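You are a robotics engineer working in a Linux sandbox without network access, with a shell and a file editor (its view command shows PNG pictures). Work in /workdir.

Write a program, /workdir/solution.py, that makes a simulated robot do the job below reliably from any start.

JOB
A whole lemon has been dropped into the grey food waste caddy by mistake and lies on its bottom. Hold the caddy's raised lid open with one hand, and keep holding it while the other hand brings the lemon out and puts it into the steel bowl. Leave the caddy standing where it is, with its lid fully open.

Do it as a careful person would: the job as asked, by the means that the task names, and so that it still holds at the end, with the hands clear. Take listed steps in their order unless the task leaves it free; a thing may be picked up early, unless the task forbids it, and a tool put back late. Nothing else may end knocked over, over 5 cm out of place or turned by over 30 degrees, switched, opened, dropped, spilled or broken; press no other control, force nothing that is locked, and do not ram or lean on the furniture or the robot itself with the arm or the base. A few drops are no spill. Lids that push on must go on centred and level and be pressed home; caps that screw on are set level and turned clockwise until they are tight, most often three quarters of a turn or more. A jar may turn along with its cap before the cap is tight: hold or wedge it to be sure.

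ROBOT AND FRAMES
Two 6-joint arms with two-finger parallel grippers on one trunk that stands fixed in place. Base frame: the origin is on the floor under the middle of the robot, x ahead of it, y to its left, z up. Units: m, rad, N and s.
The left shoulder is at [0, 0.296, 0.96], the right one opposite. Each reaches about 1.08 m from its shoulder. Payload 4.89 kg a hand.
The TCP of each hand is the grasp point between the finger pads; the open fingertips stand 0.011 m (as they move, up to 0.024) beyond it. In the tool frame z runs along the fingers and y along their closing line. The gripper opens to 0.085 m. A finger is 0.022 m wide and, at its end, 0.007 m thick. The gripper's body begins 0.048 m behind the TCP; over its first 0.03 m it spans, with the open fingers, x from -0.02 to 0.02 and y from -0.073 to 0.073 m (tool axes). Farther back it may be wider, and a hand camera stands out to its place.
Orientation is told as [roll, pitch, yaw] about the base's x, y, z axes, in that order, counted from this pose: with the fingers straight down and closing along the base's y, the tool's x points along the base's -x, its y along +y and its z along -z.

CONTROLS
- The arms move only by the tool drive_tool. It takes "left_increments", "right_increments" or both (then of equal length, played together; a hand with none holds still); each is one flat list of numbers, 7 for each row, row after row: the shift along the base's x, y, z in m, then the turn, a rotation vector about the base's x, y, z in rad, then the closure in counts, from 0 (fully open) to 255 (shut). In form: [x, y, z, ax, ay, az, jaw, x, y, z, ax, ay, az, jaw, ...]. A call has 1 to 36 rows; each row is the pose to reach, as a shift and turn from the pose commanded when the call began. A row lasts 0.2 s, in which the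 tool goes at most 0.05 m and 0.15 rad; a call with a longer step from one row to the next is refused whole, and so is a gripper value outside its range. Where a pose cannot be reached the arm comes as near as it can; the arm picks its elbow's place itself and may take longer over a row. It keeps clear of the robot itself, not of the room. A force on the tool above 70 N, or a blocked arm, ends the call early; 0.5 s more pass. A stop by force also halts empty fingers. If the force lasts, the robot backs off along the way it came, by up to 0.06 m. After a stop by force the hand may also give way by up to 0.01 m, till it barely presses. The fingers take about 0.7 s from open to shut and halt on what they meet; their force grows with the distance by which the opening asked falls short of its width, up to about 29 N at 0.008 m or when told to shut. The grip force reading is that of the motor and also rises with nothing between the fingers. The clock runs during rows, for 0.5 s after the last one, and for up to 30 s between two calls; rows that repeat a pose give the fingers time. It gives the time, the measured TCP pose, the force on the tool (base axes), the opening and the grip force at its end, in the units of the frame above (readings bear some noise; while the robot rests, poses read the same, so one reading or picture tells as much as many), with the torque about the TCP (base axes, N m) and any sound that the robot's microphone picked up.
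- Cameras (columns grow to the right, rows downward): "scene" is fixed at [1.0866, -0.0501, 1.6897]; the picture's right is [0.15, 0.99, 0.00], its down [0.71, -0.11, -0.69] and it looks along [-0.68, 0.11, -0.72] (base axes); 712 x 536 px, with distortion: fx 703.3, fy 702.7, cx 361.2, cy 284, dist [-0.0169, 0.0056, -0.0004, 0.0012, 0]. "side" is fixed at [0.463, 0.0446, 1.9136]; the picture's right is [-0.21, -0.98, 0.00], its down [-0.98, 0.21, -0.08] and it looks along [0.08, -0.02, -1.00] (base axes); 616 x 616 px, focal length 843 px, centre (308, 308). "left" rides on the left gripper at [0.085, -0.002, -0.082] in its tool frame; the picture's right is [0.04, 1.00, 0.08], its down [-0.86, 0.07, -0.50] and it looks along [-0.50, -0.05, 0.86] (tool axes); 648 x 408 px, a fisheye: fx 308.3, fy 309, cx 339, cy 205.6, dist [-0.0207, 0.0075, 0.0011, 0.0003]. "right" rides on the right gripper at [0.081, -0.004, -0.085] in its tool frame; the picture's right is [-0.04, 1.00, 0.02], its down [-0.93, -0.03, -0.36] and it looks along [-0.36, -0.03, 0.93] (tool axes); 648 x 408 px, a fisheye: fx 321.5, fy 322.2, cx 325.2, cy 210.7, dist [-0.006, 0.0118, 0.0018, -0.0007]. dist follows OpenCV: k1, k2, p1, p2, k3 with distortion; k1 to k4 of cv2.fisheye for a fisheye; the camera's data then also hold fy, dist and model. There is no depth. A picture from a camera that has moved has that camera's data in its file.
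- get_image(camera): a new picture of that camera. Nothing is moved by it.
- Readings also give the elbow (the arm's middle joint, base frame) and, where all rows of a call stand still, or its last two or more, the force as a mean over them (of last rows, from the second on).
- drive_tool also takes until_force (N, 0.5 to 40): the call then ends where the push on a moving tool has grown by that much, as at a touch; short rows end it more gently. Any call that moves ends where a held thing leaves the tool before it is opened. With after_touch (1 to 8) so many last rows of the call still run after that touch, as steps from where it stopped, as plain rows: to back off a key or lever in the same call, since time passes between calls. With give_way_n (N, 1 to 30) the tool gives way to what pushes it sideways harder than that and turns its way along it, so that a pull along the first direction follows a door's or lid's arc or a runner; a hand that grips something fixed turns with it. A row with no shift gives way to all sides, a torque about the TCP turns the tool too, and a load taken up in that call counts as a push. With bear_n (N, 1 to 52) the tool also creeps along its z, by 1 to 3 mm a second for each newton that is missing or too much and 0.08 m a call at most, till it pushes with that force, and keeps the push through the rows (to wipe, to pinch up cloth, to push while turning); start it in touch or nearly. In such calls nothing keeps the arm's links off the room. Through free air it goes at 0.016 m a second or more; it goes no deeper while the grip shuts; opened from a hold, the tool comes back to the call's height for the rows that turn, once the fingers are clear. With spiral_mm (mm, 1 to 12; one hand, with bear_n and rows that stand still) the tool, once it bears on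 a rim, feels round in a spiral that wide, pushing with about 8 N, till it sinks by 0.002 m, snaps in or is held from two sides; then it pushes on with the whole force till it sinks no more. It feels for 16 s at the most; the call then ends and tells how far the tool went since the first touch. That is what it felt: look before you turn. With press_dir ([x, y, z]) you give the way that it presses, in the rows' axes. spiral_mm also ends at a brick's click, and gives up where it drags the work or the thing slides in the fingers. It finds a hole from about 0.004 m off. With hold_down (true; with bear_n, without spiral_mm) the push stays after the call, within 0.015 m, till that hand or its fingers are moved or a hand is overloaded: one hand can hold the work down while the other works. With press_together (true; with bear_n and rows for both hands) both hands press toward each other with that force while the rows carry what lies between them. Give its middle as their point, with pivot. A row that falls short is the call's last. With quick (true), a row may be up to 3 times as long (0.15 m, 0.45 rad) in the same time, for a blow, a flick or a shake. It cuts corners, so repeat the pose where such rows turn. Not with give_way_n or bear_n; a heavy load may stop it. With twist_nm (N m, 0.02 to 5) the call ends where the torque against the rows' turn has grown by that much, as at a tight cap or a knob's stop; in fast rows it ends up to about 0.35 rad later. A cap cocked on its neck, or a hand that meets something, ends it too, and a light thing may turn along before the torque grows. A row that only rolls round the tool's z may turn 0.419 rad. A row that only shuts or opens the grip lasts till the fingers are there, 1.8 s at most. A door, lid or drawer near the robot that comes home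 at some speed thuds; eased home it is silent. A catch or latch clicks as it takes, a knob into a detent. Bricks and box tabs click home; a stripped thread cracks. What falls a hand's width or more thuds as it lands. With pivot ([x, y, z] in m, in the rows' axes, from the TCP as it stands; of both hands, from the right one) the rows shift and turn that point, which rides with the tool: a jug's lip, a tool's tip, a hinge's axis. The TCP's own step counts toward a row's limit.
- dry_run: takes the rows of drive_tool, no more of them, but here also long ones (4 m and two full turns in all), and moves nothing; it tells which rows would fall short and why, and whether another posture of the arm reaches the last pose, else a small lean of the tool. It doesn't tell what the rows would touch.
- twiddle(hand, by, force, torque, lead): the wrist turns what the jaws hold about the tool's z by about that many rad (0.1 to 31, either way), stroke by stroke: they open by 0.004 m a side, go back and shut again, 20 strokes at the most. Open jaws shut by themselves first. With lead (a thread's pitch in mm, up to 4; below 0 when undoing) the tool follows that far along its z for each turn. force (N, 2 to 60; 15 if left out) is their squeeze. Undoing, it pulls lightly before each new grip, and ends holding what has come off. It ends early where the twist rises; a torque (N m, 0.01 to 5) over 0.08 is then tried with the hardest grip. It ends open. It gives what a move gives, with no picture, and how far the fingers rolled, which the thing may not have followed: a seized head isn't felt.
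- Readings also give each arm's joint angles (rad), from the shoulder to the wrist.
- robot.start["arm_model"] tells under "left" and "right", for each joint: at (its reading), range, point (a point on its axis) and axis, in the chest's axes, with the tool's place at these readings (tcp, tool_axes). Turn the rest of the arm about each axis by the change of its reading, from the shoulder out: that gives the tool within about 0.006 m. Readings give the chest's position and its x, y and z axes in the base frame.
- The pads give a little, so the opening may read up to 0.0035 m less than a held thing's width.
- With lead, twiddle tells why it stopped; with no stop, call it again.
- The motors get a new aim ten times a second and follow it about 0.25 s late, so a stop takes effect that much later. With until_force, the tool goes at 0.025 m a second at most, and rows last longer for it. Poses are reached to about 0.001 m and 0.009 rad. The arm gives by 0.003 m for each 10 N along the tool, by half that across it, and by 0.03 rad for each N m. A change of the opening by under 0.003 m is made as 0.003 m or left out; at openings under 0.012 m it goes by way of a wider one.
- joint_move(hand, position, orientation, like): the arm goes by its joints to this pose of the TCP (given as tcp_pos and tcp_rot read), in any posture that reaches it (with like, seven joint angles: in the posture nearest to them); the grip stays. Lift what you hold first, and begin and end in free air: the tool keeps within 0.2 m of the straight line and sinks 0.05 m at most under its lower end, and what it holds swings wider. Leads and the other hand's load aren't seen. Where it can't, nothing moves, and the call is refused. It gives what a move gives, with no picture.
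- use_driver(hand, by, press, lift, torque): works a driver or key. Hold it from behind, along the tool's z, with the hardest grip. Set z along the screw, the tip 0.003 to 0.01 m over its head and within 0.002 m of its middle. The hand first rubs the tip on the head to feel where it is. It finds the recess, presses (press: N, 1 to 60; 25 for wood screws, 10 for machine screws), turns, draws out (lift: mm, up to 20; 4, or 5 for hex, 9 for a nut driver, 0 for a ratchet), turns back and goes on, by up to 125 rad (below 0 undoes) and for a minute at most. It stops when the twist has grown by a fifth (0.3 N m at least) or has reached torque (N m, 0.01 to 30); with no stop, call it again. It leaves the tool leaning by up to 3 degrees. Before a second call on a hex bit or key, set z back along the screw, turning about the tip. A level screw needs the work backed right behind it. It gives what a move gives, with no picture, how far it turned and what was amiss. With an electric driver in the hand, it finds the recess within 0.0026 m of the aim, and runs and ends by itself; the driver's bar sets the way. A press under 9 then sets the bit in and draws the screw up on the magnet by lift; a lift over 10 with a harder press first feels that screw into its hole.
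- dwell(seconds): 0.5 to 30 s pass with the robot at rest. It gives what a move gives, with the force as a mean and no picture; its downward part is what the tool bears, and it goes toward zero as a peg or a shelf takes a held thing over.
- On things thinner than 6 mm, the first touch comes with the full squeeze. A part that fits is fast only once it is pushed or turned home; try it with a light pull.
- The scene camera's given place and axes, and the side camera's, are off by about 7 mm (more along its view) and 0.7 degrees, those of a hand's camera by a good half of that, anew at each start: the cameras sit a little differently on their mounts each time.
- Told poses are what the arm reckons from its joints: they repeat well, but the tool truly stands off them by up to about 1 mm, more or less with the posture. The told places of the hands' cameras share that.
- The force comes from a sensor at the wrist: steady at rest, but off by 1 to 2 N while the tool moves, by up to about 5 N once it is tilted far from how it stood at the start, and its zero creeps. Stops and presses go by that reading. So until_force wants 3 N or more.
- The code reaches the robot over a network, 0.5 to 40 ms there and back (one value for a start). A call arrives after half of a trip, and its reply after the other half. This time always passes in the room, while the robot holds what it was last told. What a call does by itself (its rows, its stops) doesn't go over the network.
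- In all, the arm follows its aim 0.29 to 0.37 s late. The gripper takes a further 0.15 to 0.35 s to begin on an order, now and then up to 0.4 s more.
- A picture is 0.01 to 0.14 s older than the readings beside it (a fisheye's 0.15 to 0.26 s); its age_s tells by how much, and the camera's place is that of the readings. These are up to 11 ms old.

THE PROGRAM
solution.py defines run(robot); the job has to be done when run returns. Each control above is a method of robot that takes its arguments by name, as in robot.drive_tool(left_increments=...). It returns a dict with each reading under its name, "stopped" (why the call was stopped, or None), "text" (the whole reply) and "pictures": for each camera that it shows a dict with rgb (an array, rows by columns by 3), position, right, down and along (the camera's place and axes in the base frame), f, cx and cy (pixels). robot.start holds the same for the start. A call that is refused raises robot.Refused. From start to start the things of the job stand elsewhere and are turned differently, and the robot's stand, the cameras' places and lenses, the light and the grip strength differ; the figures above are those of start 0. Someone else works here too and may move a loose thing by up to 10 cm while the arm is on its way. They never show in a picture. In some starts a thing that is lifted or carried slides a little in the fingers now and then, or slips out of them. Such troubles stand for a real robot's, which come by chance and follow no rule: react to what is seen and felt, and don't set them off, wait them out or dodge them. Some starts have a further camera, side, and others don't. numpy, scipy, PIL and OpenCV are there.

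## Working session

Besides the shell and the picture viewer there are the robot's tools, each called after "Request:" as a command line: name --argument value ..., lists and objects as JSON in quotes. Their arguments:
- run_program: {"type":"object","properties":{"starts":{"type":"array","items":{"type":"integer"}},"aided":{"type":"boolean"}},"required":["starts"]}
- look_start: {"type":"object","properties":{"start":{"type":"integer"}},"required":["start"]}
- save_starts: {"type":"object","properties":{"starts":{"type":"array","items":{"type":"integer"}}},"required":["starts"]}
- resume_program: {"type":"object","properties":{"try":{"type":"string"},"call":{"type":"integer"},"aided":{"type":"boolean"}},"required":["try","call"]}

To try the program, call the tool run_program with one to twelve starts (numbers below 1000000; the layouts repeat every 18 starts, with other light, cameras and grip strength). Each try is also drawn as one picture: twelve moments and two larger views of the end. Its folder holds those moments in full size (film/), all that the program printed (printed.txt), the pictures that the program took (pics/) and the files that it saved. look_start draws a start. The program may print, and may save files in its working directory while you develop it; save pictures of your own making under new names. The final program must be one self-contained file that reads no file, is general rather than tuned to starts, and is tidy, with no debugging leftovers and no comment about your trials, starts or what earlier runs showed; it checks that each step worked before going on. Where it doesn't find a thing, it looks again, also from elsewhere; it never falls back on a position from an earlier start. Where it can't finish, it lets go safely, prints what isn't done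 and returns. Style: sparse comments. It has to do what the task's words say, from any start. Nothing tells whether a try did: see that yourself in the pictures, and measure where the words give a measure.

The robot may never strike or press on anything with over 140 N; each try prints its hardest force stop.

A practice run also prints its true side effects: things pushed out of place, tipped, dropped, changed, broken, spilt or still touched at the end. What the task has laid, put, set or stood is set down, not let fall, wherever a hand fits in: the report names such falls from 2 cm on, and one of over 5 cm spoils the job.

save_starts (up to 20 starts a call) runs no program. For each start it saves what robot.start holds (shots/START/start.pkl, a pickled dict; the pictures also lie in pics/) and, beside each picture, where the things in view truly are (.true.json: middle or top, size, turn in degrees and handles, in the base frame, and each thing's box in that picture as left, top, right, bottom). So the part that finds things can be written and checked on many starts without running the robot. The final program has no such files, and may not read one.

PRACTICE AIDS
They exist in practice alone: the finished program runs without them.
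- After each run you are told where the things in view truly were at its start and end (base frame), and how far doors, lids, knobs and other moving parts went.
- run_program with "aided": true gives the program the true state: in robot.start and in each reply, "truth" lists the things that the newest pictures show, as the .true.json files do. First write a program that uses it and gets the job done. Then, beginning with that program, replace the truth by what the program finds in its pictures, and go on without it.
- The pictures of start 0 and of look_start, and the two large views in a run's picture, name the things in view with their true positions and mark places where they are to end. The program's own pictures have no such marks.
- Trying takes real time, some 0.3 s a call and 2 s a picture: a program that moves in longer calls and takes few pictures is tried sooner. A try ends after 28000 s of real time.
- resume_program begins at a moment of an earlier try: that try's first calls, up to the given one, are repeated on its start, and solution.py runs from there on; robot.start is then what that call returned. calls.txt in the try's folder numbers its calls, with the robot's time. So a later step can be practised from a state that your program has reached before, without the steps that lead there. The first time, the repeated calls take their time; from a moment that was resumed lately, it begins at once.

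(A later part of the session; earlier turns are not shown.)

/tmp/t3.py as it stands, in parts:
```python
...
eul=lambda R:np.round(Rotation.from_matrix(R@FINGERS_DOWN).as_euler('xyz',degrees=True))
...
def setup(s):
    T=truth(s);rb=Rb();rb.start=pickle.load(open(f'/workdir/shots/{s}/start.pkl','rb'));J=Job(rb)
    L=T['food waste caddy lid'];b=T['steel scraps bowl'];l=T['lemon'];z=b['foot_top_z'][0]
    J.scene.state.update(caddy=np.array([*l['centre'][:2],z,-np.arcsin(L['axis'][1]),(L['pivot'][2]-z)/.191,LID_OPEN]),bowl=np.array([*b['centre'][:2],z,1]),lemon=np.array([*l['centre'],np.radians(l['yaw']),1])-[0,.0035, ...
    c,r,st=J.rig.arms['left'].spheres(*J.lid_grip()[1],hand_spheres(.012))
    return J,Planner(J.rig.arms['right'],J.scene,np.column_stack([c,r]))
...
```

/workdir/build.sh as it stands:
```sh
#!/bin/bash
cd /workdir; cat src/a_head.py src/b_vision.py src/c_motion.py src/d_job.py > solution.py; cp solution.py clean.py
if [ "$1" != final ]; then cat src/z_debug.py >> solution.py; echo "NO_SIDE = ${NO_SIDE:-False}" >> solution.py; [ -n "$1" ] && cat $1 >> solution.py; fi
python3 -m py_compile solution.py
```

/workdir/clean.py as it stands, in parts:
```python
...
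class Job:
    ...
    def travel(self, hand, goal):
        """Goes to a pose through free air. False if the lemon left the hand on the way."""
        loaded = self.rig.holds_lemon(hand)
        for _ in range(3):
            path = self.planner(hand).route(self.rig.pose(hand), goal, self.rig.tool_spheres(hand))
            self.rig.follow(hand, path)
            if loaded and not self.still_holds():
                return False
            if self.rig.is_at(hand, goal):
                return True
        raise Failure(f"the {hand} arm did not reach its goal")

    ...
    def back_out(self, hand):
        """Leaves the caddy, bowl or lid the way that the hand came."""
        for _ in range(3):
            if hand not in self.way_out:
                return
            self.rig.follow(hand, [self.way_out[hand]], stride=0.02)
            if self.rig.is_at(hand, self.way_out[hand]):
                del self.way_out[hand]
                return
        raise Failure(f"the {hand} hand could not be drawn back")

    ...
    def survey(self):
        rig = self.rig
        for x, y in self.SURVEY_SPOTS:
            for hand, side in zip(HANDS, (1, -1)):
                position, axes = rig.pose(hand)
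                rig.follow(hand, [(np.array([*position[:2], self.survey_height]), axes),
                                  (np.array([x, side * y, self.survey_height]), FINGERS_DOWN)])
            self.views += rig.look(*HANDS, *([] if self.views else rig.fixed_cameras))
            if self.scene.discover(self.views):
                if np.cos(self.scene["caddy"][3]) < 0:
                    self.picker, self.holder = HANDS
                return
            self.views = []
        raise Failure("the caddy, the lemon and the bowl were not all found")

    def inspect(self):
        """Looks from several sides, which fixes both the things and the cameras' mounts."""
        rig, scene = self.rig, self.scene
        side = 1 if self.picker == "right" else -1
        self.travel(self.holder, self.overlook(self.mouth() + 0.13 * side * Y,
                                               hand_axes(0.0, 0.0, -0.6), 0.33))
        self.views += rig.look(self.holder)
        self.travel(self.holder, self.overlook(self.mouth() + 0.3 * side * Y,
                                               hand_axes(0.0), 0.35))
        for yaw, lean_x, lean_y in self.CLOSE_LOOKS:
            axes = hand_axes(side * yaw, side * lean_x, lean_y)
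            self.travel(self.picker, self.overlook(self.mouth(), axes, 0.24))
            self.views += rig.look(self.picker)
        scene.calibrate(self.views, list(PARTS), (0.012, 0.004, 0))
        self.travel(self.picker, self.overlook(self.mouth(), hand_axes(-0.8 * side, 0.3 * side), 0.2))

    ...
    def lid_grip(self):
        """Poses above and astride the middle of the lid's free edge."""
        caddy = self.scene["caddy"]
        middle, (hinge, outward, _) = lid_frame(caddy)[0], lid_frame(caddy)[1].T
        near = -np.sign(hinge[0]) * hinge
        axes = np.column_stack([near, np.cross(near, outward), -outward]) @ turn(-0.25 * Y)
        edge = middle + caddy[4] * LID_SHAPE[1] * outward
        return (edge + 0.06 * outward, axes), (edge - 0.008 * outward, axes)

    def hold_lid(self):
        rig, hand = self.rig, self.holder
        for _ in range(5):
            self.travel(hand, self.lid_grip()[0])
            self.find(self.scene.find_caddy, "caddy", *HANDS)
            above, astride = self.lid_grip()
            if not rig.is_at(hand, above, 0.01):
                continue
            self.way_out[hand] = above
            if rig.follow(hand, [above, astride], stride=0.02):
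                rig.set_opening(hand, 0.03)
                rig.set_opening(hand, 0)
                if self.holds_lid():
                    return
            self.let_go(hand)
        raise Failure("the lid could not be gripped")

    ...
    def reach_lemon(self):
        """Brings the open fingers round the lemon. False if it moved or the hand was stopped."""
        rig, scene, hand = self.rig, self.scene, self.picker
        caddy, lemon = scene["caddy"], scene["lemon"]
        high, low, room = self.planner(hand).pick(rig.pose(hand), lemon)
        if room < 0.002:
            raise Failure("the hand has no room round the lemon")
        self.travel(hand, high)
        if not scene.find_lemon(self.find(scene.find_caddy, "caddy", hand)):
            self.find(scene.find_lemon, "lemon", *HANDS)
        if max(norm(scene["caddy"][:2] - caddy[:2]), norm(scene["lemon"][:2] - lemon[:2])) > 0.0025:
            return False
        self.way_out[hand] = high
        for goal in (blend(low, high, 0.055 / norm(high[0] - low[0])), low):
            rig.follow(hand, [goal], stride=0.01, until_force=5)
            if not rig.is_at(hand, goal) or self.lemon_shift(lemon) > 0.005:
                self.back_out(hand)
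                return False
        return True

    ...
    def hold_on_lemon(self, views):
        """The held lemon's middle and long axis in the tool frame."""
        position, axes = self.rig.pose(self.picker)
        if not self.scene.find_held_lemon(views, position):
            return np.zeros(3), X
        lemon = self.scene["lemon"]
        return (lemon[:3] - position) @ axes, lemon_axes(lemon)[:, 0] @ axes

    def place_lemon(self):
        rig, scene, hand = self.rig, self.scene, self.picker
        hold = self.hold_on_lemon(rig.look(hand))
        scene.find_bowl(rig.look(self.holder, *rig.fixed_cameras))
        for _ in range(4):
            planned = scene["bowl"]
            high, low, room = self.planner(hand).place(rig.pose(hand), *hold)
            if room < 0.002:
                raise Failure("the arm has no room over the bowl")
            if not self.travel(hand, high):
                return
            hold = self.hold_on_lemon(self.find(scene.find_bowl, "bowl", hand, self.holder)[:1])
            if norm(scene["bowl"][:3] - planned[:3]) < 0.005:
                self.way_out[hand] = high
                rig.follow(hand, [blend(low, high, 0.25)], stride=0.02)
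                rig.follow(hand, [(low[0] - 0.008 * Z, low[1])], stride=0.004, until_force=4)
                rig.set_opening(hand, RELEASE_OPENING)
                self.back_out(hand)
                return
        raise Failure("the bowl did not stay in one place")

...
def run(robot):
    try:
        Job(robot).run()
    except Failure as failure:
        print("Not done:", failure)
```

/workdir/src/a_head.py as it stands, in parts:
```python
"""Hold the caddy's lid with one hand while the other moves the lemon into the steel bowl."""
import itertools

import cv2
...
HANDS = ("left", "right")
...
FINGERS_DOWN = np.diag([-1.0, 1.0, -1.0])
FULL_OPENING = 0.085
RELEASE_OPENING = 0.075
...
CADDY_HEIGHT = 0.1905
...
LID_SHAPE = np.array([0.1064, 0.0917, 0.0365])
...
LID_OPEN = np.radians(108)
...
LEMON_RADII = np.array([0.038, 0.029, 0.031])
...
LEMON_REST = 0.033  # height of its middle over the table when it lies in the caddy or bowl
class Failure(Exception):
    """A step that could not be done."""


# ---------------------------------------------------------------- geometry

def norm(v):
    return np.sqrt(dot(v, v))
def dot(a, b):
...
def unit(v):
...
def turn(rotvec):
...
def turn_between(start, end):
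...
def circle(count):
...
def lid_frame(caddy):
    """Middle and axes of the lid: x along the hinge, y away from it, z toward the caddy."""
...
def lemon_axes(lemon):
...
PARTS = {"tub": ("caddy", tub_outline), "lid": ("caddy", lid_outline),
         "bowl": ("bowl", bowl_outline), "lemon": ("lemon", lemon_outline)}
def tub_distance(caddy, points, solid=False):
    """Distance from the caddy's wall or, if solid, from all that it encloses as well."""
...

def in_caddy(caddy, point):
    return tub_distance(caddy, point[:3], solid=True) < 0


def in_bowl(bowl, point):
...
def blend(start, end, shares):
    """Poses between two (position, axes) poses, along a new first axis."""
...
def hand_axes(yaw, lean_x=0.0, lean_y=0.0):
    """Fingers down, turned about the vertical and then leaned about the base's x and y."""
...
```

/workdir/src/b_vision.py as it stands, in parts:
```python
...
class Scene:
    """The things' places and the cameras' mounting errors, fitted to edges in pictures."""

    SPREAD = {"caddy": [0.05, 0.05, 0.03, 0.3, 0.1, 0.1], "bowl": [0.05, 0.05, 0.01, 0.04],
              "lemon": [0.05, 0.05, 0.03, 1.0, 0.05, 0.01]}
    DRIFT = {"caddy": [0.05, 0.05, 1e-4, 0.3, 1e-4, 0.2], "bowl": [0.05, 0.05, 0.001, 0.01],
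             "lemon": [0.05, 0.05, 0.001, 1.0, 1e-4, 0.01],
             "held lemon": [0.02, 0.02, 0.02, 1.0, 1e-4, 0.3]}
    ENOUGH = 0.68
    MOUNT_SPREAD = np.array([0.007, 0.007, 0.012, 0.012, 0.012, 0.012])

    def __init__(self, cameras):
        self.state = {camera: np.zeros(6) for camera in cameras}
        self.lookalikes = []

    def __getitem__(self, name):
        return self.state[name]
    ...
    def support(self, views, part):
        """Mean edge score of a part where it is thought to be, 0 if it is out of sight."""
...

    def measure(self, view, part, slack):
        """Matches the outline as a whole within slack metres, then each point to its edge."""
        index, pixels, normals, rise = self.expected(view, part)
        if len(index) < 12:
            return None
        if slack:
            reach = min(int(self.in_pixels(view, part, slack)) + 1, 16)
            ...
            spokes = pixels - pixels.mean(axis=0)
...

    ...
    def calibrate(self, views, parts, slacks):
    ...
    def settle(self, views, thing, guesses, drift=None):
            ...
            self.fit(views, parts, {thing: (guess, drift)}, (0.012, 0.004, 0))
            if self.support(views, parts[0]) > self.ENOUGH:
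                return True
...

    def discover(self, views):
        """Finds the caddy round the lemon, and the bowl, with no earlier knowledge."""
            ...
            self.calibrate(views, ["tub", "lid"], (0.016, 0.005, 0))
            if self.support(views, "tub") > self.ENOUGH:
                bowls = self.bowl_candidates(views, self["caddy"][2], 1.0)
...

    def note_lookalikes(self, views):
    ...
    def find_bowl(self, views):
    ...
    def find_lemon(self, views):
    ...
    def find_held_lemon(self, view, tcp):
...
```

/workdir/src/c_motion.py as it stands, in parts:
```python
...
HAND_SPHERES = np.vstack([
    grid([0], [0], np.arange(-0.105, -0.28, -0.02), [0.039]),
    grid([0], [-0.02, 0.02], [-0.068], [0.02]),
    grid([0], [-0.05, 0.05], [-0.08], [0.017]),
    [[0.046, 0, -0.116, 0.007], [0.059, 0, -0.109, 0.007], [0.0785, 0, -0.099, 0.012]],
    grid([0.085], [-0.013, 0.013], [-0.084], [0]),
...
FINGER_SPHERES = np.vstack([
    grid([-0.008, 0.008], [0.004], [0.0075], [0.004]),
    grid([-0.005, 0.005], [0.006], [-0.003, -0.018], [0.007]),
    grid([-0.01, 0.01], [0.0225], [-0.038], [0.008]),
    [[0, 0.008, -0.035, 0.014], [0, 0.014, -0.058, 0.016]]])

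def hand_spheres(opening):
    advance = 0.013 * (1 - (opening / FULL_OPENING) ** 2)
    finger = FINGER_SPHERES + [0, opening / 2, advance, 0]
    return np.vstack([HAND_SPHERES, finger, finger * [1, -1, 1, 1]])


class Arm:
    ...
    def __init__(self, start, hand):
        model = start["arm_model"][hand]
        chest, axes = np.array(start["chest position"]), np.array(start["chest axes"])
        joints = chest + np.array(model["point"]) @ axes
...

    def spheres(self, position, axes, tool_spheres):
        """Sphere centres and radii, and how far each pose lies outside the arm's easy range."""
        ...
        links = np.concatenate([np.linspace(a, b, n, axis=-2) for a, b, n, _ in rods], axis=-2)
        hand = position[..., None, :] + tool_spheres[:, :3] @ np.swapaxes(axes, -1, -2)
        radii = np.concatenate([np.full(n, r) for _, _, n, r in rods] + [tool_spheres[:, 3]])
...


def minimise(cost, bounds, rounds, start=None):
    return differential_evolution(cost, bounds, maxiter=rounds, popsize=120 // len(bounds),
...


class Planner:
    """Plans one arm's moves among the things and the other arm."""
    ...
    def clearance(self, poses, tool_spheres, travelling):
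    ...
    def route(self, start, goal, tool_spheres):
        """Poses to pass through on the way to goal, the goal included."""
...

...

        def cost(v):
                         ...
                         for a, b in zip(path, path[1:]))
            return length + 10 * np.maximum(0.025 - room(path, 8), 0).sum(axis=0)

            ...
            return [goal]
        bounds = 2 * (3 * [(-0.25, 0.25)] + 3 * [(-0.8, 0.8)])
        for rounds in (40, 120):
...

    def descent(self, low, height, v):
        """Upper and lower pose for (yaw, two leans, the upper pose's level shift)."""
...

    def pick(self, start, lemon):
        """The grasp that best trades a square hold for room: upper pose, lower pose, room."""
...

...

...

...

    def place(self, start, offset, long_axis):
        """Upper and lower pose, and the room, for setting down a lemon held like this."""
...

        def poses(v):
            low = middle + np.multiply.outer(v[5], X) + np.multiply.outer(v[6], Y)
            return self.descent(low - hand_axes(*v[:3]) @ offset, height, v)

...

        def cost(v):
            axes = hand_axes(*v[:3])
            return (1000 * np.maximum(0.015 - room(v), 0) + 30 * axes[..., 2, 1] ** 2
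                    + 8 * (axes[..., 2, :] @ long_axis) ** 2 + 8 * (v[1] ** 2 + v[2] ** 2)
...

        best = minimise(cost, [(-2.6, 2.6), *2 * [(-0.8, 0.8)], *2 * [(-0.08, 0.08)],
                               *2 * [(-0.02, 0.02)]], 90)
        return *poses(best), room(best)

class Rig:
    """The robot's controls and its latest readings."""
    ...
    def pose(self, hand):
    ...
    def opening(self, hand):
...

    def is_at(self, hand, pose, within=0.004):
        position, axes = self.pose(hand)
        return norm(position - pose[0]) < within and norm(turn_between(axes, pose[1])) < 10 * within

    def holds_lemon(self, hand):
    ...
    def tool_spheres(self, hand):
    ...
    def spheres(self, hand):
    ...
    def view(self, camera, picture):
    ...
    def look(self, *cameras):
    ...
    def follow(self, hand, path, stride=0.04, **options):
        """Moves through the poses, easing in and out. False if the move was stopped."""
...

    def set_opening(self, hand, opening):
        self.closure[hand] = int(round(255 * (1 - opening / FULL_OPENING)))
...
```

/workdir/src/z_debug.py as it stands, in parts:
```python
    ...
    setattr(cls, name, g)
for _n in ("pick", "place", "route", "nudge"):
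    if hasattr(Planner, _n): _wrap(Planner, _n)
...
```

```bash
cd /workdir && python3 - <<'E'
def rep(a,b):
    global s
    assert s.count(a)==1,(s.count(a),a); s=s.replace(a,b)
p='src/a_head.py'; s=open(p).read()
rep('''def in_caddy(''','''def lemon_distance(lemon, points):
    local = (points - lemon[:3]) @ lemon_axes(lemon) / (lemon[4] * LEMON_RADII)
    return (norm(local) - 1) / norm(unit(local) / (lemon[4] * LEMON_RADII))


def in_caddy(''')
open(p,'w').write(s)
p='src/c_motion.py'; s=open(p).read()
rep('''    advance = 0.013 * (1 - (opening / FULL_OPENING) ** 2)
    finger = FINGER_SPHERES + [0, opening / 2, advance, 0]
    return np.vstack([HAND_SPHERES, finger, finger * [1, -1, 1, 1]])
''','''    return np.vstack([HAND_SPHERES, finger_spheres(opening)])


def sphere_centres(position, axes, tool_spheres):
    return position[..., None, :] + tool_spheres[:, :3] @ np.swapaxes(axes, -1, -2)
''')
rep('''def hand_spheres(''','''def finger_spheres(opening):
    advance = 0.013 * (1 - (opening / FULL_OPENING) ** 2)
    finger = FINGER_SPHERES + [0, opening / 2, advance, 0]
    return np.vstack([finger, finger * [1, -1, 1, 1]])


def hand_spheres(''')
rep('''hand = position[..., None, :] + tool_spheres[:, :3] @ np.swapaxes(axes, -1, -2)''','''hand = sphere_centres(position, axes, tool_spheres)''')
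a=s.index('    def descent'); b=s.index('    def place')
s=s[:a]+'''    def descent(self, target, height, v):
        """Upper and lower pose for v: yaw, two leans, then the level shift of each pose."""
        axes = hand_axes(*v[:3])
        low = target + v[5:7].T @ [X, Y]
        high = low + v[3:5].T @ [X, Y]
        high[..., 2] = height
        return (high, axes), (low, axes)

    def pick(self, start, lemon, opening):
        """The grasp that best trades a square hold for room: upper pose, lower pose, room."""
        inside = in_caddy(self.caddy, lemon)
        height = self.table + 0.065 + (self.caddy[4] * CADDY_HEIGHT if inside else self.CLUTTER_HEIGHT)
        middle = np.array([*lemon[:2], self.table + LEMON_REST])
        long_axis = lemon_axes(lemon)[:, 0]
        fingers = finger_spheres(opening)

        def gaps(v):
            ends = self.descent(middle, height, v)
            room = self.clearance(blend(*ends, np.linspace(0, 1, 9) ** 0.6), hand_spheres(opening), False)
            tips = sphere_centres(*blend(*ends, np.linspace(0.85, 1, 5)), fingers)
            return room.min(axis=0), (lemon_distance(lemon, tips) - fingers[:, 3]).min(axis=(0, -1))

        def cost(v):
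            axes = hand_axes(*v[:3])
            room, play = gaps(v)
            skew = np.arcsin(np.abs(axes[..., 1] @ long_axis).clip(0, 1))
            off_centre = dot(axes[..., :2, 0], v[5:].T)
            return (1000 * shortfall(room, 0.011) + 5000 * shortfall(room, 0.003)
                    + 500 * shortfall(play, 0.006) + 5000 * shortfall(play, 0.001)
                    + 5 * skew ** 2 + 100 * shortfall(1.0, skew) + 100 * axes[..., 2, 1] ** 2
                    + 1500 * np.abs(off_centre) + 30000 * (v[5] ** 2 + v[6] ** 2)
                    + 8 * (v[1] ** 2 + v[2] ** 2) + 100 * (v[3] ** 2 + v[4] ** 2) + 0.3 * v[0] ** 2
                    + 0.4 * norm(turn_between(start[1], axes)))

        limits = [(-limit, limit) for limit in (0.45, 0.45, 0.07, 0.07, 0.018, 0.018)]
        sectors = [(-2.9, -1.5), (-1.7, 0.0), (0.0, 1.7), (1.5, 2.9)]
        best = min((minimise(cost, [yaws, *limits], 50) for yaws in sectors), key=cost)
        self.dbg = gaps(best), cost(best)
        return *self.descent(middle, height, best), gaps(best)[0]

'''+s[b:]
rep('''            low = middle + np.multiply.outer(v[5], X) + np.multiply.outer(v[6], Y)
            return self.descent(low - hand_axes(*v[:3]) @ offset, height, v)''','''            return self.descent(middle - hand_axes(*v[:3]) @ offset, height, v)''')
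rep('np.maximum(0.015 - room(v), 0)','shortfall(room(v), 0.015)')
rep('np.maximum(0.025 - room(path, 8), 0)','shortfall(room(path, 8), 0.025)')
rep('''def minimise(''','''def shortfall(value, wanted):
    return np.maximum(wanted - value, 0)


def minimise(''')
open(p,'w').write(s)
E
./build.sh; sed -i "s/np.radians(l\['yaw'\]),1\])-\[0,.0035,0,0,0\]/np.radians(l['yaw']),1,0])-[0,.0035,0,0,0,0]/" /tmp/t3.py; cp /tmp/t3.py plan_test.py
cat > /tmp/t7.py <<'E'
import sys;sys.path.insert(0,'/workdir')
from plan_test import *
s=int(sys.argv[1]);J,P=setup(s);c=J.scene['caddy'];print('scale',c[4])
def atwall(ang,yaw):
    d=turn((c[3]+ang)*Z)@X
    for r in np.arange(0,.09,.001):
        l=np.array([*(c[:3]+r*d+LEMON_REST*Z),yaw+c[3],1,0]);pts=l[:3]+(circle(40)*[.04,.0275,0])@lemon_axes(l).T
        if tub_distance(c,pts).min()<.0005: return l
for ang,yaw in [(None,0),(0,90),(0,0),(0,45),(90,0),(90,90),(270,45),(180,70),(42,90),(145,0),(222,45),(320,45)]:
  l=J.scene['lemon'] if ang is None else atwall(np.radians(ang),np.radians(yaw));row=[]
  for op in (.085,.072):
    t=time.time();hi,lo,room=P.pick((None,FINGERS_DOWN),l,op)
    row.append(f"{eul(lo[1])} off {np.round((l[:3]-lo[0])@lo[1]*1000)} skew {np.degrees(np.arcsin(abs(lo[1][:,1]@lemon_axes(l)[:,0]))):.0f} room {room*1000:.1f} play {P.dbg[0][1]*1000:.1f} c{P.dbg[1]:.0f}")
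  print(ang,yaw,np.round((l[:2]-c[:2])*1000),*row,f'{time.time()-t:.0f}s',sep=' | ')
E
export OMP_NUM_THREADS=1; python3 /tmp/t7.py 0 > /tmp/o0 & python3 /tmp/t7.py 5 >/tmp/o1; wait; cat /tmp/o0 /tmp/o1
```

```text
scale 0.9214659685863871
None | 0 | [ 0. -4.] | [-1. 11. 49.] off [-0. -0.  1.] skew 39 room 11.0 play 8.8 c3 | [  0.   7. -53.] off [-0. -0.  1.] skew 39 room 11.0 play 2.3 c5 | 7s
0 | 90 | [54. -2.] | [ 10. -12. -36.] off [-10.   5.   3.] skew 57 room 3.0 play 1.0 c39 | [ 11. -12. -36.] off [-12.  -2.   3.] skew 57 room 3.0 play 0.9 c44 | 8s
0 | 0 | [41. -2.] | [ -5. -16.  32.] off [ 0. -4.  0.] skew 33 room 4.3 play 6.0 c10 | [-0. -7. -2.] off [-0.  0.  0.] skew 0 room 5.3 play 6.2 c6 | 8s
0 | 45 | [47. -2.] | [ -3. -18.  29.] off [-2. -6.  1.] skew 15 room 3.0 play 5.8 c14 | [ -5. -13.  19.] off [-0. -0.  0.] skew 24 room 5.6 play 4.3 c8 | 8s
90 | 0 | [ 2. 42.] | [ 18.  16. -59.] off [7. 6. 4.] skew 57 room 3.0 play 1.0 c39 | [  6.  20. -58.] off [14. -2.  5.] skew 57 room 3.0 play 1.0 c45 | 8s
90 | 90 | [ 1. 29.] | [  3.  24. -65.] off [-0.  3.  0.] skew 26 room 7.5 play 7.4 c7 | [  3.  24. -65.] off [ 0. -0. -0.] skew 26 room 7.1 play 4.1 c8 | 7s
270 | 45 | [ -1. -35.] | [-4. 20. 55.] off [ 2. -8.  1.] skew 13 room 3.0 play 4.1 c16 | [   4.  -10. -118.] off [-0.  0.  0.] skew 20 room 2.3 play 4.7 c16 | 8s
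180 | 70 | [-52.   2.] | [ 6. 20. 30.] off [6. 8. 3.] skew 40 room 3.0 play 1.1 c28 | [ 8. 24. 22.] off [ 4. -0.  2.] skew 48 room 3.0 play 1.0 c24 | 8s
42 | 90 | [33. 27.] | [   6.   25. -123.] off [3. 3. 2.] skew 33 room 3.0 play 6.0 c20 | [   4.   24. -127.] off [ 1. -0.  0.] skew 37 room 3.0 play 2.7 c17 | 7s
145 | 0 | [-40.  30.] | [  3.  28. -42.] off [9. 3. 5.] skew 41 room 3.0 play 5.8 c30 | [ -1.  28. -48.] off [ 5. -1.  3.] skew 46 room 3.0 play 1.7 c25 | 7s
222 | 45 | [-40. -33.] | [10. 27. 58.] off [10.  3.  5.] skew 11 room 3.0 play 10.4 c32 | [ 8. 27. 56.] off [7. 0. 4.] skew 9 room 3.0 play 5.9 c25 | 7s
320 | 45 | [ 40. -36.] | [-24.   4.  48.] off [  0. -12.   5.] skew 6 room 3.0 play 1.0 c33 | [-25.   4.  48.] off [ 2. -6.  3.] skew 6 room 1.4 play 0.2 c49 | 7s
scale 1.010471204188482
None | 0 | [ 0. -4.] | [-0. 11. 60.] off [-0. -0.  1.] skew 23 room 11.0 play 11.0 c2 | [  0.   9. -96.] off [-0. -0.  1.] skew 1 room 10.4 play 6.2 c2 | 7s
0 | 90 | [61. -7.] | [-14.  -7.  25.] off [-8. -6.  2.] skew 57 room 3.0 play 1.0 c37 | [-12.  -8.  26.] off [-11.   1.   1.] skew 57 room 3.0 play 0.7 c44 | 7s
0 | 0 | [49. -5.] | [ -2. -11.  16.] off [ 0. -2.  0.] skew 22 room 6.5 play 9.3 c6 | [ -2. -10.  -6.] off [ 0. -0.  0.] skew 0 room 9.6 play 6.1 c2 | 8s
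0 | 45 | [54. -6.] | [ -2. -11.  14.] off [-0. -2.  0.] skew 26 room 4.8 play 8.3 c8 | [ -4. -11.  17.] off [ 0. -0.  0.] skew 22 room 4.6 play 4.6 c9 | 7s
90 | 0 | [ 5. 48.] | [19. -4. 55.] off [-5.  6.  2.] skew 57 room 3.0 play 1.1 c37 | [  8. -13.  50.] off [-13.  -2.   3.] skew 57 room 3.0 play 1.0 c43 | 7s
90 | 90 | [ 4. 36.] | [  1. -11.  61.] off [0. 1. 0.] skew 23 room 8.1 play 10.4 c5 | [  1. -12.  60.] off [-0. -0. -0.] skew 24 room 8.5 play 4.4 c5 | 7s
270 | 45 | [ -5. -41.] | [   1.  -14. -114.] off [0. 1. 0.] skew 27 room 7.3 play 9.1 c7 | [   1.  -14. -115.] off [-0.  0.  0.] skew 27 room 7.3 play 4.0 c8 | 7s
180 | 70 | [-59.   6.] | [ 6. 25. 17.] off [2. 2. 1.] skew 49 room 3.0 play 4.8 c19 | [ 4. 26. 17.] off [ 3. -0.  2.] skew 49 room 3.0 play 1.0 c22 | 9s
42 | 90 | [43. 31.] | [-15.  -2. 117.] off [ 0. -9.  2.] skew 32 room 3.0 play 1.0 c24 | [ -4. -15.  50.] off [-6. -2.  2.] skew 35 room 3.0 play 1.0 c24 | 8s
145 | 0 | [-44.  39.] | [ 10.  27. -34.] off [5. 8. 4.] skew 32 room 3.0 play 2.0 c26 | [  1.  28. -50.] off [ 4. -0.  2.] skew 44 room 3.0 play 1.8 c23 | 7s
222 | 45 | [-50. -36.] | [ -18.  -23. -109.] off [-0. -9.  3.] skew 24 room 3.0 play 2.5 c25 | [ 8. 29. 53.] off [6. 0. 3.] skew 10 room 3.0 play 5.8 c23 | 7s
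320 | 45 | [ 44. -46.] | [-23.   6.  37.] off [  1. -12.   5.] skew 1 room 1.9 play 1.0 c40 | [-22.   3.  42.] off [ 1. -5.  2.] skew 4 room -1.1 play 0.6 c56 | 7s
```

```bash
cd /workdir && python3 - <<'E'
def rep(a,b,n=1):
    global s
    assert s.count(a)==n,(s.count(a),a); s=s.replace(a,b)
p='src/b_vision.py'; s=open(p).read()
rep('ENOUGH = 0.68','ENOUGH = {"tub": 0.68, "bowl": 0.68, "lemon": 0.58}')
rep('''            if self.support(views, parts[0]) > self.ENOUGH:''','''            if self.shown(views, parts[0]):''')
rep('''            if self.support(views, "tub") > self.ENOUGH:''','''            if self.shown(views, "tub"):''')
rep('''    def measure(self''','''    def shown(self, views, part):
        return self.support(views, part) > self.ENOUGH[part]

    def measure(self''')
open(p,'w').write(s)
p='src/c_motion.py'; s=open(p).read()
rep('def pick(self, start, lemon, opening):','def pick(self, start, lemon):')
rep('        fingers = finger_spheres(opening)\n','        hand, fingers = hand_spheres(FULL_OPENING), finger_spheres(FULL_OPENING)\n')
rep('** 0.6), hand_spheres(opening), False)','** 0.6), hand, False)')
rep('        self.dbg = gaps(best), cost(best)\n','')
rep('''        limits = [(-limit, limit) for limit in (0.45, 0.45, 0.07, 0.07, 0.018, 0.018)]
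''','''        limits = within(0.5, 0.5, 0.07, 0.07, 0.018, 0.018)
''')
rep('bounds = 2 * (3 * [(-0.25, 0.25)] + 3 * [(-0.8, 0.8)])','bounds = 2 * within(0.25, 0.25, 0.25, 0.8, 0.8, 0.8)')
rep('''[(-2.6, 2.6), *2 * [(-0.8, 0.8)], *2 * [(-0.08, 0.08)],
                               *2 * [(-0.02, 0.02)]], 90)''','''within(2.6, 0.8, 0.8, 0.08, 0.08, 0.02, 0.02), 90)''')
rep('''def minimise(''','''def within(*limits):
    return [(-limit, limit) for limit in limits]


def minimise(''')
rep('''    def place(self''','''    def centring(self, start, lemon):
        """The pose, in straight reach, that brings a gripped lemon nearest the caddy's middle."""
        def pose(v):
            spin = turn(v[:3].T)
            return lemon[:3] + v[3:].T @ [X, Y] + spin @ (start[0] - lemon[:3]), spin @ start[1]

        def cost(v):
            room = self.clearance(blend(start, pose(v), np.linspace(0.2, 1, 5)),
                                  hand_spheres(FULL_OPENING), False)
            return (20 * shortfall(room.min(axis=0), 0.003) + 5 * shortfall(room[-1], 0.008)
                    + norm(lemon[:2] + v[3:].T - self.caddy[:2]) + 0.02 * norm(v[:3].T))

        return pose(minimise(cost, within(0.3, 0.3, 0.8, 0.07, 0.07), 40, np.zeros(5)))

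    def ascent(self, low, height):
        """The pose at a height to which the open hand rises with most room."""
        def pose(v):
            return np.array([*low[0][:2], height]) + v.T @ [X, Y], turn(0 * v.T @ [X, Y]) @ low[1]

        def cost(v):
            room = self.clearance(blend(low, pose(v), np.linspace(0.1, 1, 10)),
                                  hand_spheres(FULL_OPENING), False)
            return 10 * shortfall(room, 0.01).sum(axis=0) + norm(v.T)

        return pose(minimise(cost, within(0.08, 0.08), 15, np.zeros(2)))

    def place(self''')
rep('def is_at(self, hand, pose, within=0.004):','def is_at(self, hand, pose, slack=0.004):')
rep('< within and norm(turn_between(axes, pose[1])) < 10 * within','< slack and norm(turn_between(axes, pose[1])) < 10 * slack')
rep('''    def set_opening(''','''    def wait(self, seconds):
        self.reading = self.robot.dwell(seconds=seconds)

    def set_opening(''')
open(p,'w').write(s)
E
cat > src/d_job.py <<'E'
# ---------------------------------------------------------------- the job

class Job:
    SURVEY_SPOTS = [(0.58, 0.2), (0.68, 0.16), (0.5, 0.32), (0.72, 0.34), (0.58, 0.2)]
    CLOSE_LOOKS = [(1.1, 0.35, 0.0), (0.0, 0.1, -0.5), (0.0, 0.15, 0.2), (-1.5, 0.2, 0.0)]

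    def __init__(self, robot):
        self.rig = Rig(robot)
        self.scene = Scene(robot.start["pictures"])
        self.home = {hand: self.rig.pose(hand) for hand in HANDS}
        self.holder, self.picker = HANDS
        self.way_out = {}
        self.grasp = None
        self.undone = {"lemon": "the lemon is not in the bowl",
                       "lid": "the lid is not confirmed fully open",
                       "hands": "the hands are not drawn back"}

    def planner(self, hand):
        other = HANDS[1 - HANDS.index(hand)]
        return Planner(self.rig.arms[hand], self.scene, self.rig.spheres(other))

    def travel(self, hand, goal):
        """Goes to a pose through free air."""
        loaded = self.rig.holds_lemon(hand)
        for _ in range(3):
            path = self.planner(hand).route(self.rig.pose(hand), goal, self.rig.tool_spheres(hand))
            self.rig.follow(hand, path)
            if loaded:
                self.check_grip()
            if self.rig.is_at(hand, goal):
                return
        raise Failure(f"the {hand} arm did not reach its goal")

    def check_grip(self):
        if self.rig.reading["stopped"]:
            self.rig.wait(1.0)
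        if not self.rig.holds_lemon(self.picker):
            raise Setback("the lemon is not in the fingers")

    def back_out(self, hand):
        """Leaves the caddy, bowl or lid the way that the hand came."""
        for _ in range(3):
            if hand not in self.way_out:
                return
            self.rig.follow(hand, [self.way_out[hand]], stride=0.02)
            if self.rig.is_at(hand, self.way_out[hand]):
                del self.way_out[hand]
                return
        raise Failure(f"the {hand} hand could not be drawn back")

    def let_go(self, hand, opening=FULL_OPENING):
        self.rig.set_opening(hand, opening)
        self.back_out(hand)

    # ---- looking

    def overlook(self, aside, distance, yaw=0.0, lean_x=0.0, lean_y=0.0):
        """A pose whose camera sees the caddy's mouth, or a point aside of it toward the lid."""
        caddy = self.scene["caddy"]
        side = np.sign(np.cos(caddy[3]))
        target = caddy[:3] + caddy[4] * CADDY_HEIGHT * Z + side * aside * Y
        axes = hand_axes(side * yaw, side * lean_x, lean_y)
        return target - axes @ [0.08 - 0.25 * distance, 0, distance - 0.08], axes

    def over_caddy(self):
        return self.overlook(0.0, 0.2, -0.8, 0.3)

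    def over_bowl(self):
        return self.planner(self.picker).place(self.rig.pose(self.picker), np.zeros(3), X)[0]

    def survey(self):
        """Finds the things from above. The hand on the lid's side becomes the holder."""
        rig, start = self.rig, self.rig.robot.start
        views = [rig.view(*entry) for entry in start["pictures"].items()]
        height = start["chest position"][2] + 0.38
        for x, y in self.SURVEY_SPOTS:
            for hand, side in zip(HANDS, (1, -1)):
                position, axes = rig.pose(hand)
                rig.follow(hand, [(np.array([*position[:2], height]), axes),
                                  (np.array([x, side * y, height]), FINGERS_DOWN)])
            views += rig.look(*HANDS, *([] if views else rig.fixed_cameras))
            self.scene = Scene(start["pictures"])
            if self.scene.discover(views):
                self.holder, self.picker = HANDS[::int(np.sign(np.cos(self.scene["caddy"][3])))]
                if self.inspect(views):
                    return
            views = []
        raise Failure("the caddy, the lemon and the bowl were not all found")

    def inspect(self, views):
        """Looks from several sides, which fixes both the things and the cameras' mounts."""
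        rig, scene = self.rig, self.scene
        self.travel(self.holder, self.overlook(0.13, 0.33, lean_y=-0.6))
        views = views + rig.look(self.holder)
        self.travel(self.holder, self.overlook(0.3, 0.35))
        for angles in self.CLOSE_LOOKS:
            self.travel(self.picker, self.overlook(0.0, 0.24, *angles))
            views += rig.look(self.picker)
            scene.calibrate(views, list(PARTS), (0.012, 0.004, 0))
            if not scene.shown(views[-1:], "tub"):
                return False
        scene.note_lookalikes(views)
        self.travel(self.picker, self.over_caddy())
        return scene.shown(views, "tub")

    def find(self, thing, *first):
        """Finds a thing afresh: with the named cameras, with all, then from other places."""
        rig, scene = self.rig, self.scene
        finder = {"caddy": scene.find_caddy, "bowl": scene.find_bowl, "lemon": scene.find_lemon}[thing]
        others = [camera for camera in (*HANDS, *rig.fixed_cameras) if camera not in first]
        for vantage in (None, self.over_caddy, self.over_bowl, lambda: self.home[self.picker]):
            if vantage:
                self.travel(self.picker, vantage())
            views = []
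            for cameras in (first, others):
                views += rig.look(*cameras)
                if finder(views):
                    return views
        raise Failure(f"the {thing} was lost from sight")

    # ---- the lid

    def lid_grip(self, angle=None):
        """Poses above and astride the middle of the lid's free edge."""
        caddy = self.scene["caddy"]
        middle, lid_axes = lid_frame(np.append(caddy[:5], angle or caddy[5]))
        hinge, outward, _ = lid_axes.T
        near = -np.sign(hinge[0]) * hinge
        axes = np.column_stack([near, np.cross(near, outward), -outward]) @ turn(-0.25 * Y)
        edge = middle + caddy[4] * LID_SHAPE[1] * outward
        return (edge + 0.06 * outward, axes), (edge - 0.008 * outward, axes)

    def holds_lid(self):
        return self.rig.closure[self.holder] == 255 and 0.003 < self.rig.opening(self.holder) < 0.022

    def lid_is_open(self):
        return self.scene["caddy"][5] > LID_OPEN - 0.04

    def hold_lid(self):
        rig, hand = self.rig, self.holder
        for _ in range(6):
            if self.holds_lid():
                return
            if hand in self.way_out:
                self.let_go(hand)
            self.travel(hand, self.lid_grip()[0])
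            self.find("caddy", *HANDS)
            above, astride = self.lid_grip()
            if not rig.is_at(hand, above, 0.01):
                continue
            self.way_out[hand] = above
            rig.follow(hand, [astride], stride=0.01, until_force=6)
            self.find("caddy", self.picker)
            if rig.is_at(hand, self.lid_grip()[1], 0.006):
                rig.set_opening(hand, 0.03)
                rig.set_opening(hand, 0)
                if self.holds_lid() and not self.lid_is_open():
                    self.swing_lid_open()
        if not self.holds_lid():
            raise Failure("the lid could not be gripped")

    def swing_lid_open(self):
        caddy = self.scene["caddy"]
        for angle in np.linspace(caddy[5], LID_OPEN, int((LID_OPEN - caddy[5]) / 0.1) + 2)[1:]:
            if not self.rig.follow(self.holder, [self.lid_grip(angle)[1]], 0.005, until_force=4):
                break
            caddy[5] = angle
        self.way_out[self.holder] = self.lid_grip()[0]

    def release_lid(self):
        for attempt in range(3):
            if attempt:
                self.hold_lid()
            self.let_go(self.holder)
            self.find("caddy", *HANDS)
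            if self.lid_is_open():
                return
        raise Failure("the lid does not stay fully open")

    # ---- the lemon

    def check_lemon(self, planned, views, slack):
        if not self.scene.find_lemon(views):
            raise Setback("the lemon is not under the hand")
        change = self.scene["lemon"] - planned
        if max(norm(change[:2]), 0.015 * abs(np.sin(change[3]))) > slack:
            raise Setback("the lemon has moved")

    def reach_lemon(self):
        """Brings the open fingers round the lemon, watching it on the way."""
        rig, scene, hand = self.rig, self.scene, self.picker
        caddy, lemon = scene["caddy"], scene["lemon"]
        high, low, room = self.planner(hand).pick(rig.pose(hand), lemon)
        if room < 0:
            raise Failure("the hand has no room round the lemon")
        self.travel(hand, high)
        self.check_lemon(lemon, self.find("caddy", hand), 0.003)
        if norm(scene["caddy"][:2] - caddy[:2]) > 0.003 or not rig.is_at(hand, high):
            raise Setback("the caddy has moved")
        self.way_out[hand], self.grasp = high, (high, low)
        for goal in (blend(low, high, 0.055 / norm(high[0] - low[0])), low):
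            rig.follow(hand, [goal], stride=0.01, until_force=5)
            if not rig.is_at(hand, goal):
                raise Setback("the hand met something on its way down")
            self.check_lemon(lemon, rig.look(hand), 0.006)

    def lemon_in_hand(self, view):
        """The held lemon's middle and long axis in the tool frame."""
        position, axes = self.rig.pose(self.picker)
        if not self.scene.find_held_lemon(view, position):
            return np.zeros(3), X
        lemon = self.scene["lemon"]
        return (lemon[:3] - position) @ axes, lemon_axes(lemon)[:, 0] @ axes

    def pick_lemon(self, choosy):
        """Lifts the lemon out; if choosy, a poor grip only serves to move it off the wall."""
        rig, scene, hand = self.rig, self.scene, self.picker
        self.reach_lemon()
        rig.set_opening(hand, 0)
        self.check_grip()
        scene.find_lemon(rig.look(hand))
        position, axes = rig.pose(hand)
        off_centre = abs((scene["lemon"][:3] - position) @ axes[:, 0])
        if choosy and (off_centre > 0.007 or rig.opening(hand) > 0.067):
            if in_caddy(scene["caddy"], scene["lemon"]):
                planner = self.planner(hand)
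                rig.follow(hand, [planner.centring(rig.pose(hand), scene["lemon"])], 0.01, until_force=12)
                self.way_out[hand] = planner.ascent(rig.pose(hand), self.way_out[hand][0][2])
            raise Setback("the grip on the lemon is poor")
        self.back_out(hand)
        self.check_grip()

    def lower_lemon(self, high, low):
        """Lowers the lemon till it is borne. False if that is not at the expected height."""
        rig, hand = self.rig, self.picker
        self.way_out[hand] = high
        rig.follow(hand, [blend(low, high, 0.02 / norm(high[0] - low[0]))], 0.01, until_force=4)
        if not rig.reading["stopped"]:
            rig.follow(hand, [(low[0] - 0.012 * Z, low[1])], 0.004, until_force=4)
        return rig.pose(hand)[0][2] < low[0][2] + 0.014

    def place_lemon(self):
        rig, scene, hand = self.rig, self.scene, self.picker
        hold = self.lemon_in_hand(*rig.look(hand))
        scene.find_bowl(rig.look(self.holder, *rig.fixed_cameras))
        for _ in range(6):
            bowl, offset = scene["bowl"], hold[0]
            high, low, room = self.planner(hand).place(rig.pose(hand), *hold)
            if room < 0:
                raise Failure("the arm has no room over the bowl")
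            self.travel(hand, high)
            hold = self.lemon_in_hand(*rig.look(hand))
            self.find("bowl", hand, self.holder)
            self.hold_lid()
            if rig.is_at(hand, high) and max(norm(scene["bowl"][:2] - bowl[:2]),
                                             norm(hold[0] - offset)) < 0.006:
                if self.lower_lemon(high, low):
                    self.let_go(hand, RELEASE_OPENING)
                    return
                self.back_out(hand)
                self.check_grip()
        raise Failure("the lemon could not be lowered into the bowl")

    def move_lemon(self):
        rig, scene = self.rig, self.scene
        for attempt in range(12):
            self.hold_lid()
            try:
                self.pick_lemon(choosy=attempt < 8)
                self.place_lemon()
            except Setback as setback:
                print("Looking again:", setback)
                self.let_go(self.picker)
                rig.wait(2.0)
            self.find("lemon", self.picker)
            if not in_caddy(scene["caddy"], scene["lemon"]):
                self.find("bowl", *HANDS)
                if in_bowl(scene["bowl"], scene["lemon"]):
                    return
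        raise Failure("the lemon could not be brought over")

    # ---- as a whole

    def withdraw(self):
        for hand in (self.picker, self.holder):
            self.travel(hand, self.home[hand])
        del self.undone["hands"]

    def run(self):
        self.survey()
        self.move_lemon()
        del self.undone["lemon"]
        self.travel(self.picker, self.overlook(0.0, 0.28, *self.CLOSE_LOOKS[1]))
        self.release_lid()
        del self.undone["lid"]
        self.withdraw()

    def give_up(self):
        """Puts a held lemon back where it was taken, and frees both hands."""
        if self.rig.holds_lemon(self.picker):
            with contextlib.suppress(Setback):
                self.back_out(self.picker)
                self.travel(self.picker, self.grasp[0])
                self.lower_lemon(*self.grasp)
        for hand in (self.picker, self.holder):
            self.let_go(hand)
        if self.grasp:
            self.withdraw()


def run(robot):
    job = Job(robot)
    try:
        job.run()
    except (Failure, robot.Refused) as failure:
        print("Stopped:", failure)
        with contextlib.suppress(Failure, robot.Refused):
            job.give_up()
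        print("Not done:", "; ".join(job.undone.values()))
E
python3 - <<'E'
p='/workdir/src/a_head.py'; s=open(p).read()
s=s.replace('import itertools\n','import contextlib\nimport itertools\n').replace('''    """A step that could not be done."""
''','''    """A step that could not be done."""


class Setback(Exception):
    """An attempt on the lemon that has to be begun anew."""
''')
open(p,'w').write(s)
p='/workdir/src/z_debug.py'; s=open(p).read()
s=s.replace('"route", "nudge"','"route", "centring", "ascent"')
open(p,'w').write(s)
E
./build.sh
```

```text
(no output)
```

Request:
run_program --starts '[5]' --aided true

```text
start 5: the program ran to its end; ended at 118 s after 57 calls; force stops 0; side effects: none; picture: runs/007_start5/film.png
truly, at the start (base frame, m): food waste caddy lid middle [0.654, -0.101, 1.131], turned to 108.0 degrees (shut 0.0, open 108.0); lemon middle [0.639, -0.233, 0.879], turned -97.0 degrees; steel scraps bowl middle [0.627, 0.126, 0.883], turned -88.0 degrees; food waste caddy handle middle [0.65, -0.138, 1.003], turned to -94.0 degrees (shut -94.0, open 94.0)
truly, at the end (base frame, m): food waste caddy lid middle [0.654, -0.099, 1.131], turned to 108.0 degrees (shut 0.0, open 108.0); lemon middle [0.643, 0.105, 0.881], turned -68.0 degrees; steel scraps bowl middle [0.628, 0.125, 0.883], turned -88.0 degrees; food waste caddy handle middle [0.65, -0.137, 1.003], turned to -94.0 degrees (shut -94.0, open 94.0)
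truly, parts that move: food waste caddy lid turns from 0 (shut) to 108 (open) degrees: 108 at the start, 107.7 to 108 on the way, 108 at the end; food waste caddy handle turns from -94 (shut) to 94 (open) degrees: -94 at the start, -94 to -94 on the way, -94 at the end
```

```bash
cd /workdir && python3 summ.py 007; grep -v "TRUE" runs/007_start5/log.txt | tail -n +26 | cut -c1-200
```

```text
007_start5 t 118.2 caddy 2 bowl 1 lid (107.7, 108.0) L-B [ 15. -20.  -2.] | 2,1,0/55.1 2,1,0/55.1 2,1,1/52.1 | 43:lemon[10,-21,-3] 
  settle 0.1s -> True caddy [0.6381, -0.2325, 0.846, -0.1129, 1.0069, 1.8869] left:0.74 right:0.91
20 43.5 left 12 [0.6555, -0.0748, 1.2097] jaw 0.0 0.0851 F [-1.3, -0.4, 0.9] [0.0, -1.2, 0.4] 
  settle 0.1s -> True caddy [0.6382, -0.2323, 0.846, -0.1121, 1.0069, 1.8879] right:0.91
22 45.7 left 3 [0.6555, -0.0748, 1.2098] jaw 165.0 0.03 F [-1.2, -0.4, 1.4] [-0.2, -1.1, 0.4] 
23 47.6 left 3 [0.6555, -0.0747, 1.2098] jaw 255.0 0.0125 F [-1.0, 0.0, 1.3] [-0.3, -0.9, 0.3] 
  pick 6.2s -> (([0.6371, -0.2353, 1.1028] R[0, 7, -70]) ([0.637, -0.2367, 0.879] R[0, 7, -70]) 0.0110) 
  route 0.0s -> (([0.6371, -0.2353, 1.1028] R[0, 7, -70])) 
24 55.9 right 7 [0.6363, -0.2353, 1.1028] jaw 0.0 0.0851 F [-0.9, -0.2, 1.0] [0.1, -1.0, 0.4] 
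  settle 0.1s -> True caddy [0.6379, -0.232, 0.846, -0.1124, 1.007, 1.8879] right:0.90
  settle 0.0s -> True lemon [0.6374, -0.2366, 0.8791, 1.491, 0.9914, 0.0001] right:0.89
26 64.4 right 27 [0.6371, -0.2368, 0.9333] jaw 0.0 0.0851 F [-1.5, 0.2, 1.1] [0.1, -1.1, 0.5] 
  settle 0.0s -> True lemon [0.6377, -0.235, 0.8792, 1.496, 0.9914, 0.0002] right:0.81
28 67.7 right 10 [0.6376, -0.2359, 0.8792] jaw 0.0 0.0851 F [-1.3, -0.2, 1.3] [-0.3, -0.9, 0.4] 
  settle 0.0s -> True lemon [0.6376, -0.2328, 0.8791, 1.4909, 0.9914, 0.0002] right:0.70
30 70.3 right 3 [0.6376, -0.2359, 0.8794] jaw 255.0 0.0551 F [-1.3, 0.3, 1.4] [-0.3, -1.1, 1.5] 
  settle 0.0s -> True lemon [0.6371, -0.2358, 0.8791, 1.6338, 0.9914, 0.0001] right:0.65
32 74.7 right 18 [0.6369, -0.2357, 1.1024] jaw 255.0 0.0551 F [-1.3, 0.5, 1.0] [-0.6, -0.9, -1.0] 
  settle 0.1s -> True lemon [0.6363, -0.2345, 1.1039, 1.6891, 0.9914, 0.0521] right:0.73
  settle 0.1s -> True bowl [0.6257, 0.1254, 0.8456, 0.9999] left:0.85 scene:0.93 side:0.94
  place 0.9s -> (([0.6209, 0.1523, 0.991] R[6, -25, -53]) ([0.6358, 0.1221, 0.878] R[6, -25, -53]) 0.0067) 
  route 3.8s -> (([0.4433, -0.1428, 1.12] R[8, -13, -63]) ([0.509, 0.0848, 1.0049] R[21, -39, -61]) ([0.6209, 0.1523, 0.991] R[6, -25, -53])) 
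37 86.2 right 25 [0.6209, 0.152, 0.9914] jaw 255.0 0.0528 F [-1.1, 1.0, 1.3] [0.6, 1.2, -0.1] 
  settle 0.0s -> True lemon [0.6172, 0.1567, 0.992, 2.011, 0.9914, 0.1244] right:0.58
  settle 0.1s -> True bowl [0.6263, 0.1265, 0.8449, 1.0029] right:0.94 left:0.86
41 91.7 right 16 [0.633, 0.1273, 0.8967] jaw 255.0 0.0521 F [-0.6, 0.9, 1.2] [1.0, 1.7, 0.0] 
42 93.7 right 13 [0.6348, 0.1254, 0.8848] jaw 255.0 0.0521 F [-1.1, -0.1, 1.0] [1.3, 0.9, 1.3] stopped in row 7 (right hand): the force on the tool changed by as much as was asked; the commanded pose 
43 95.3 right 3 [0.6348, 0.1255, 0.8848] jaw 30.0 0.0752 F [-0.4, 0.8, 2.2] [0.8, 1.5, 1.2] 
44 98.0 right 10 [0.6205, 0.1528, 0.9915] jaw 30.0 0.0752 F [-0.5, 0.0, 1.3] [1.0, 1.6, 0.5] 
  settle 0.0s -> False lemon [0.6172, 0.1567, 0.992, 2.011, 0.9914, 0.1244] right:0.21
  settle 0.0s -> False lemon [0.6172, 0.1567, 0.992, 2.011, 0.9914, 0.1244] right:0.21
  settle 0.0s -> True lemon [0.6454, 0.1047, 0.879, 1.7965, 0.9914, -0.0] left:0.71
  settle 0.1s -> True bowl [0.6273, 0.125, 0.8453, 1.0019] left:0.80 right:0.95
  route 4.0s -> (([0.5428, 0.0858, 1.0108] R[19, -46, -43]) ([0.4731, -0.1302, 1.1349] R[11, -37, -17]) ([0.551, -0.2514, 1.2172] R[6, -29, -2])) 
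51 108.0 right 24 [0.5507, -0.2514, 1.217] jaw 30.0 0.0752 F [-0.9, 0.5, 1.2] [0.9, 0.8, 1.3] 
52 110.0 left 3 [0.6558, -0.0742, 1.2102] jaw 0.0 0.0847 F [-1.1, -0.1, 1.2] [1.3, 0.7, 1.2] 
53 112.1 left 7 [0.6579, -0.0541, 1.2747] jaw 0.0 0.0847 F [-1.3, -0.5, 0.9] [1.1, 0.5, 1.3] 
  settle 0.1s -> True caddy [0.6387, -0.2313, 0.846, -0.1068, 1.007, 1.889] left:0.81 right:0.89
  route 0.0s -> (([0.355, -0.1552, 1.2879] R[0, 0, 0])) 
56 115.0 right 10 [0.3542, -0.1553, 1.2881] jaw 30.0 0.0752 F [-1.1, -0.5, 0.9] [0.1, -0.5, 0.0] 
  route 0.0s -> (([0.4468, 0.1584, 1.2414] R[0, 0, 0])) 
57 118.2 left 13 [0.4475, 0.1587, 1.2415] jaw 0.0 0.0847 F [0.6, -0.1, 0.4] [0.4, -0.5, 0.2] 
```

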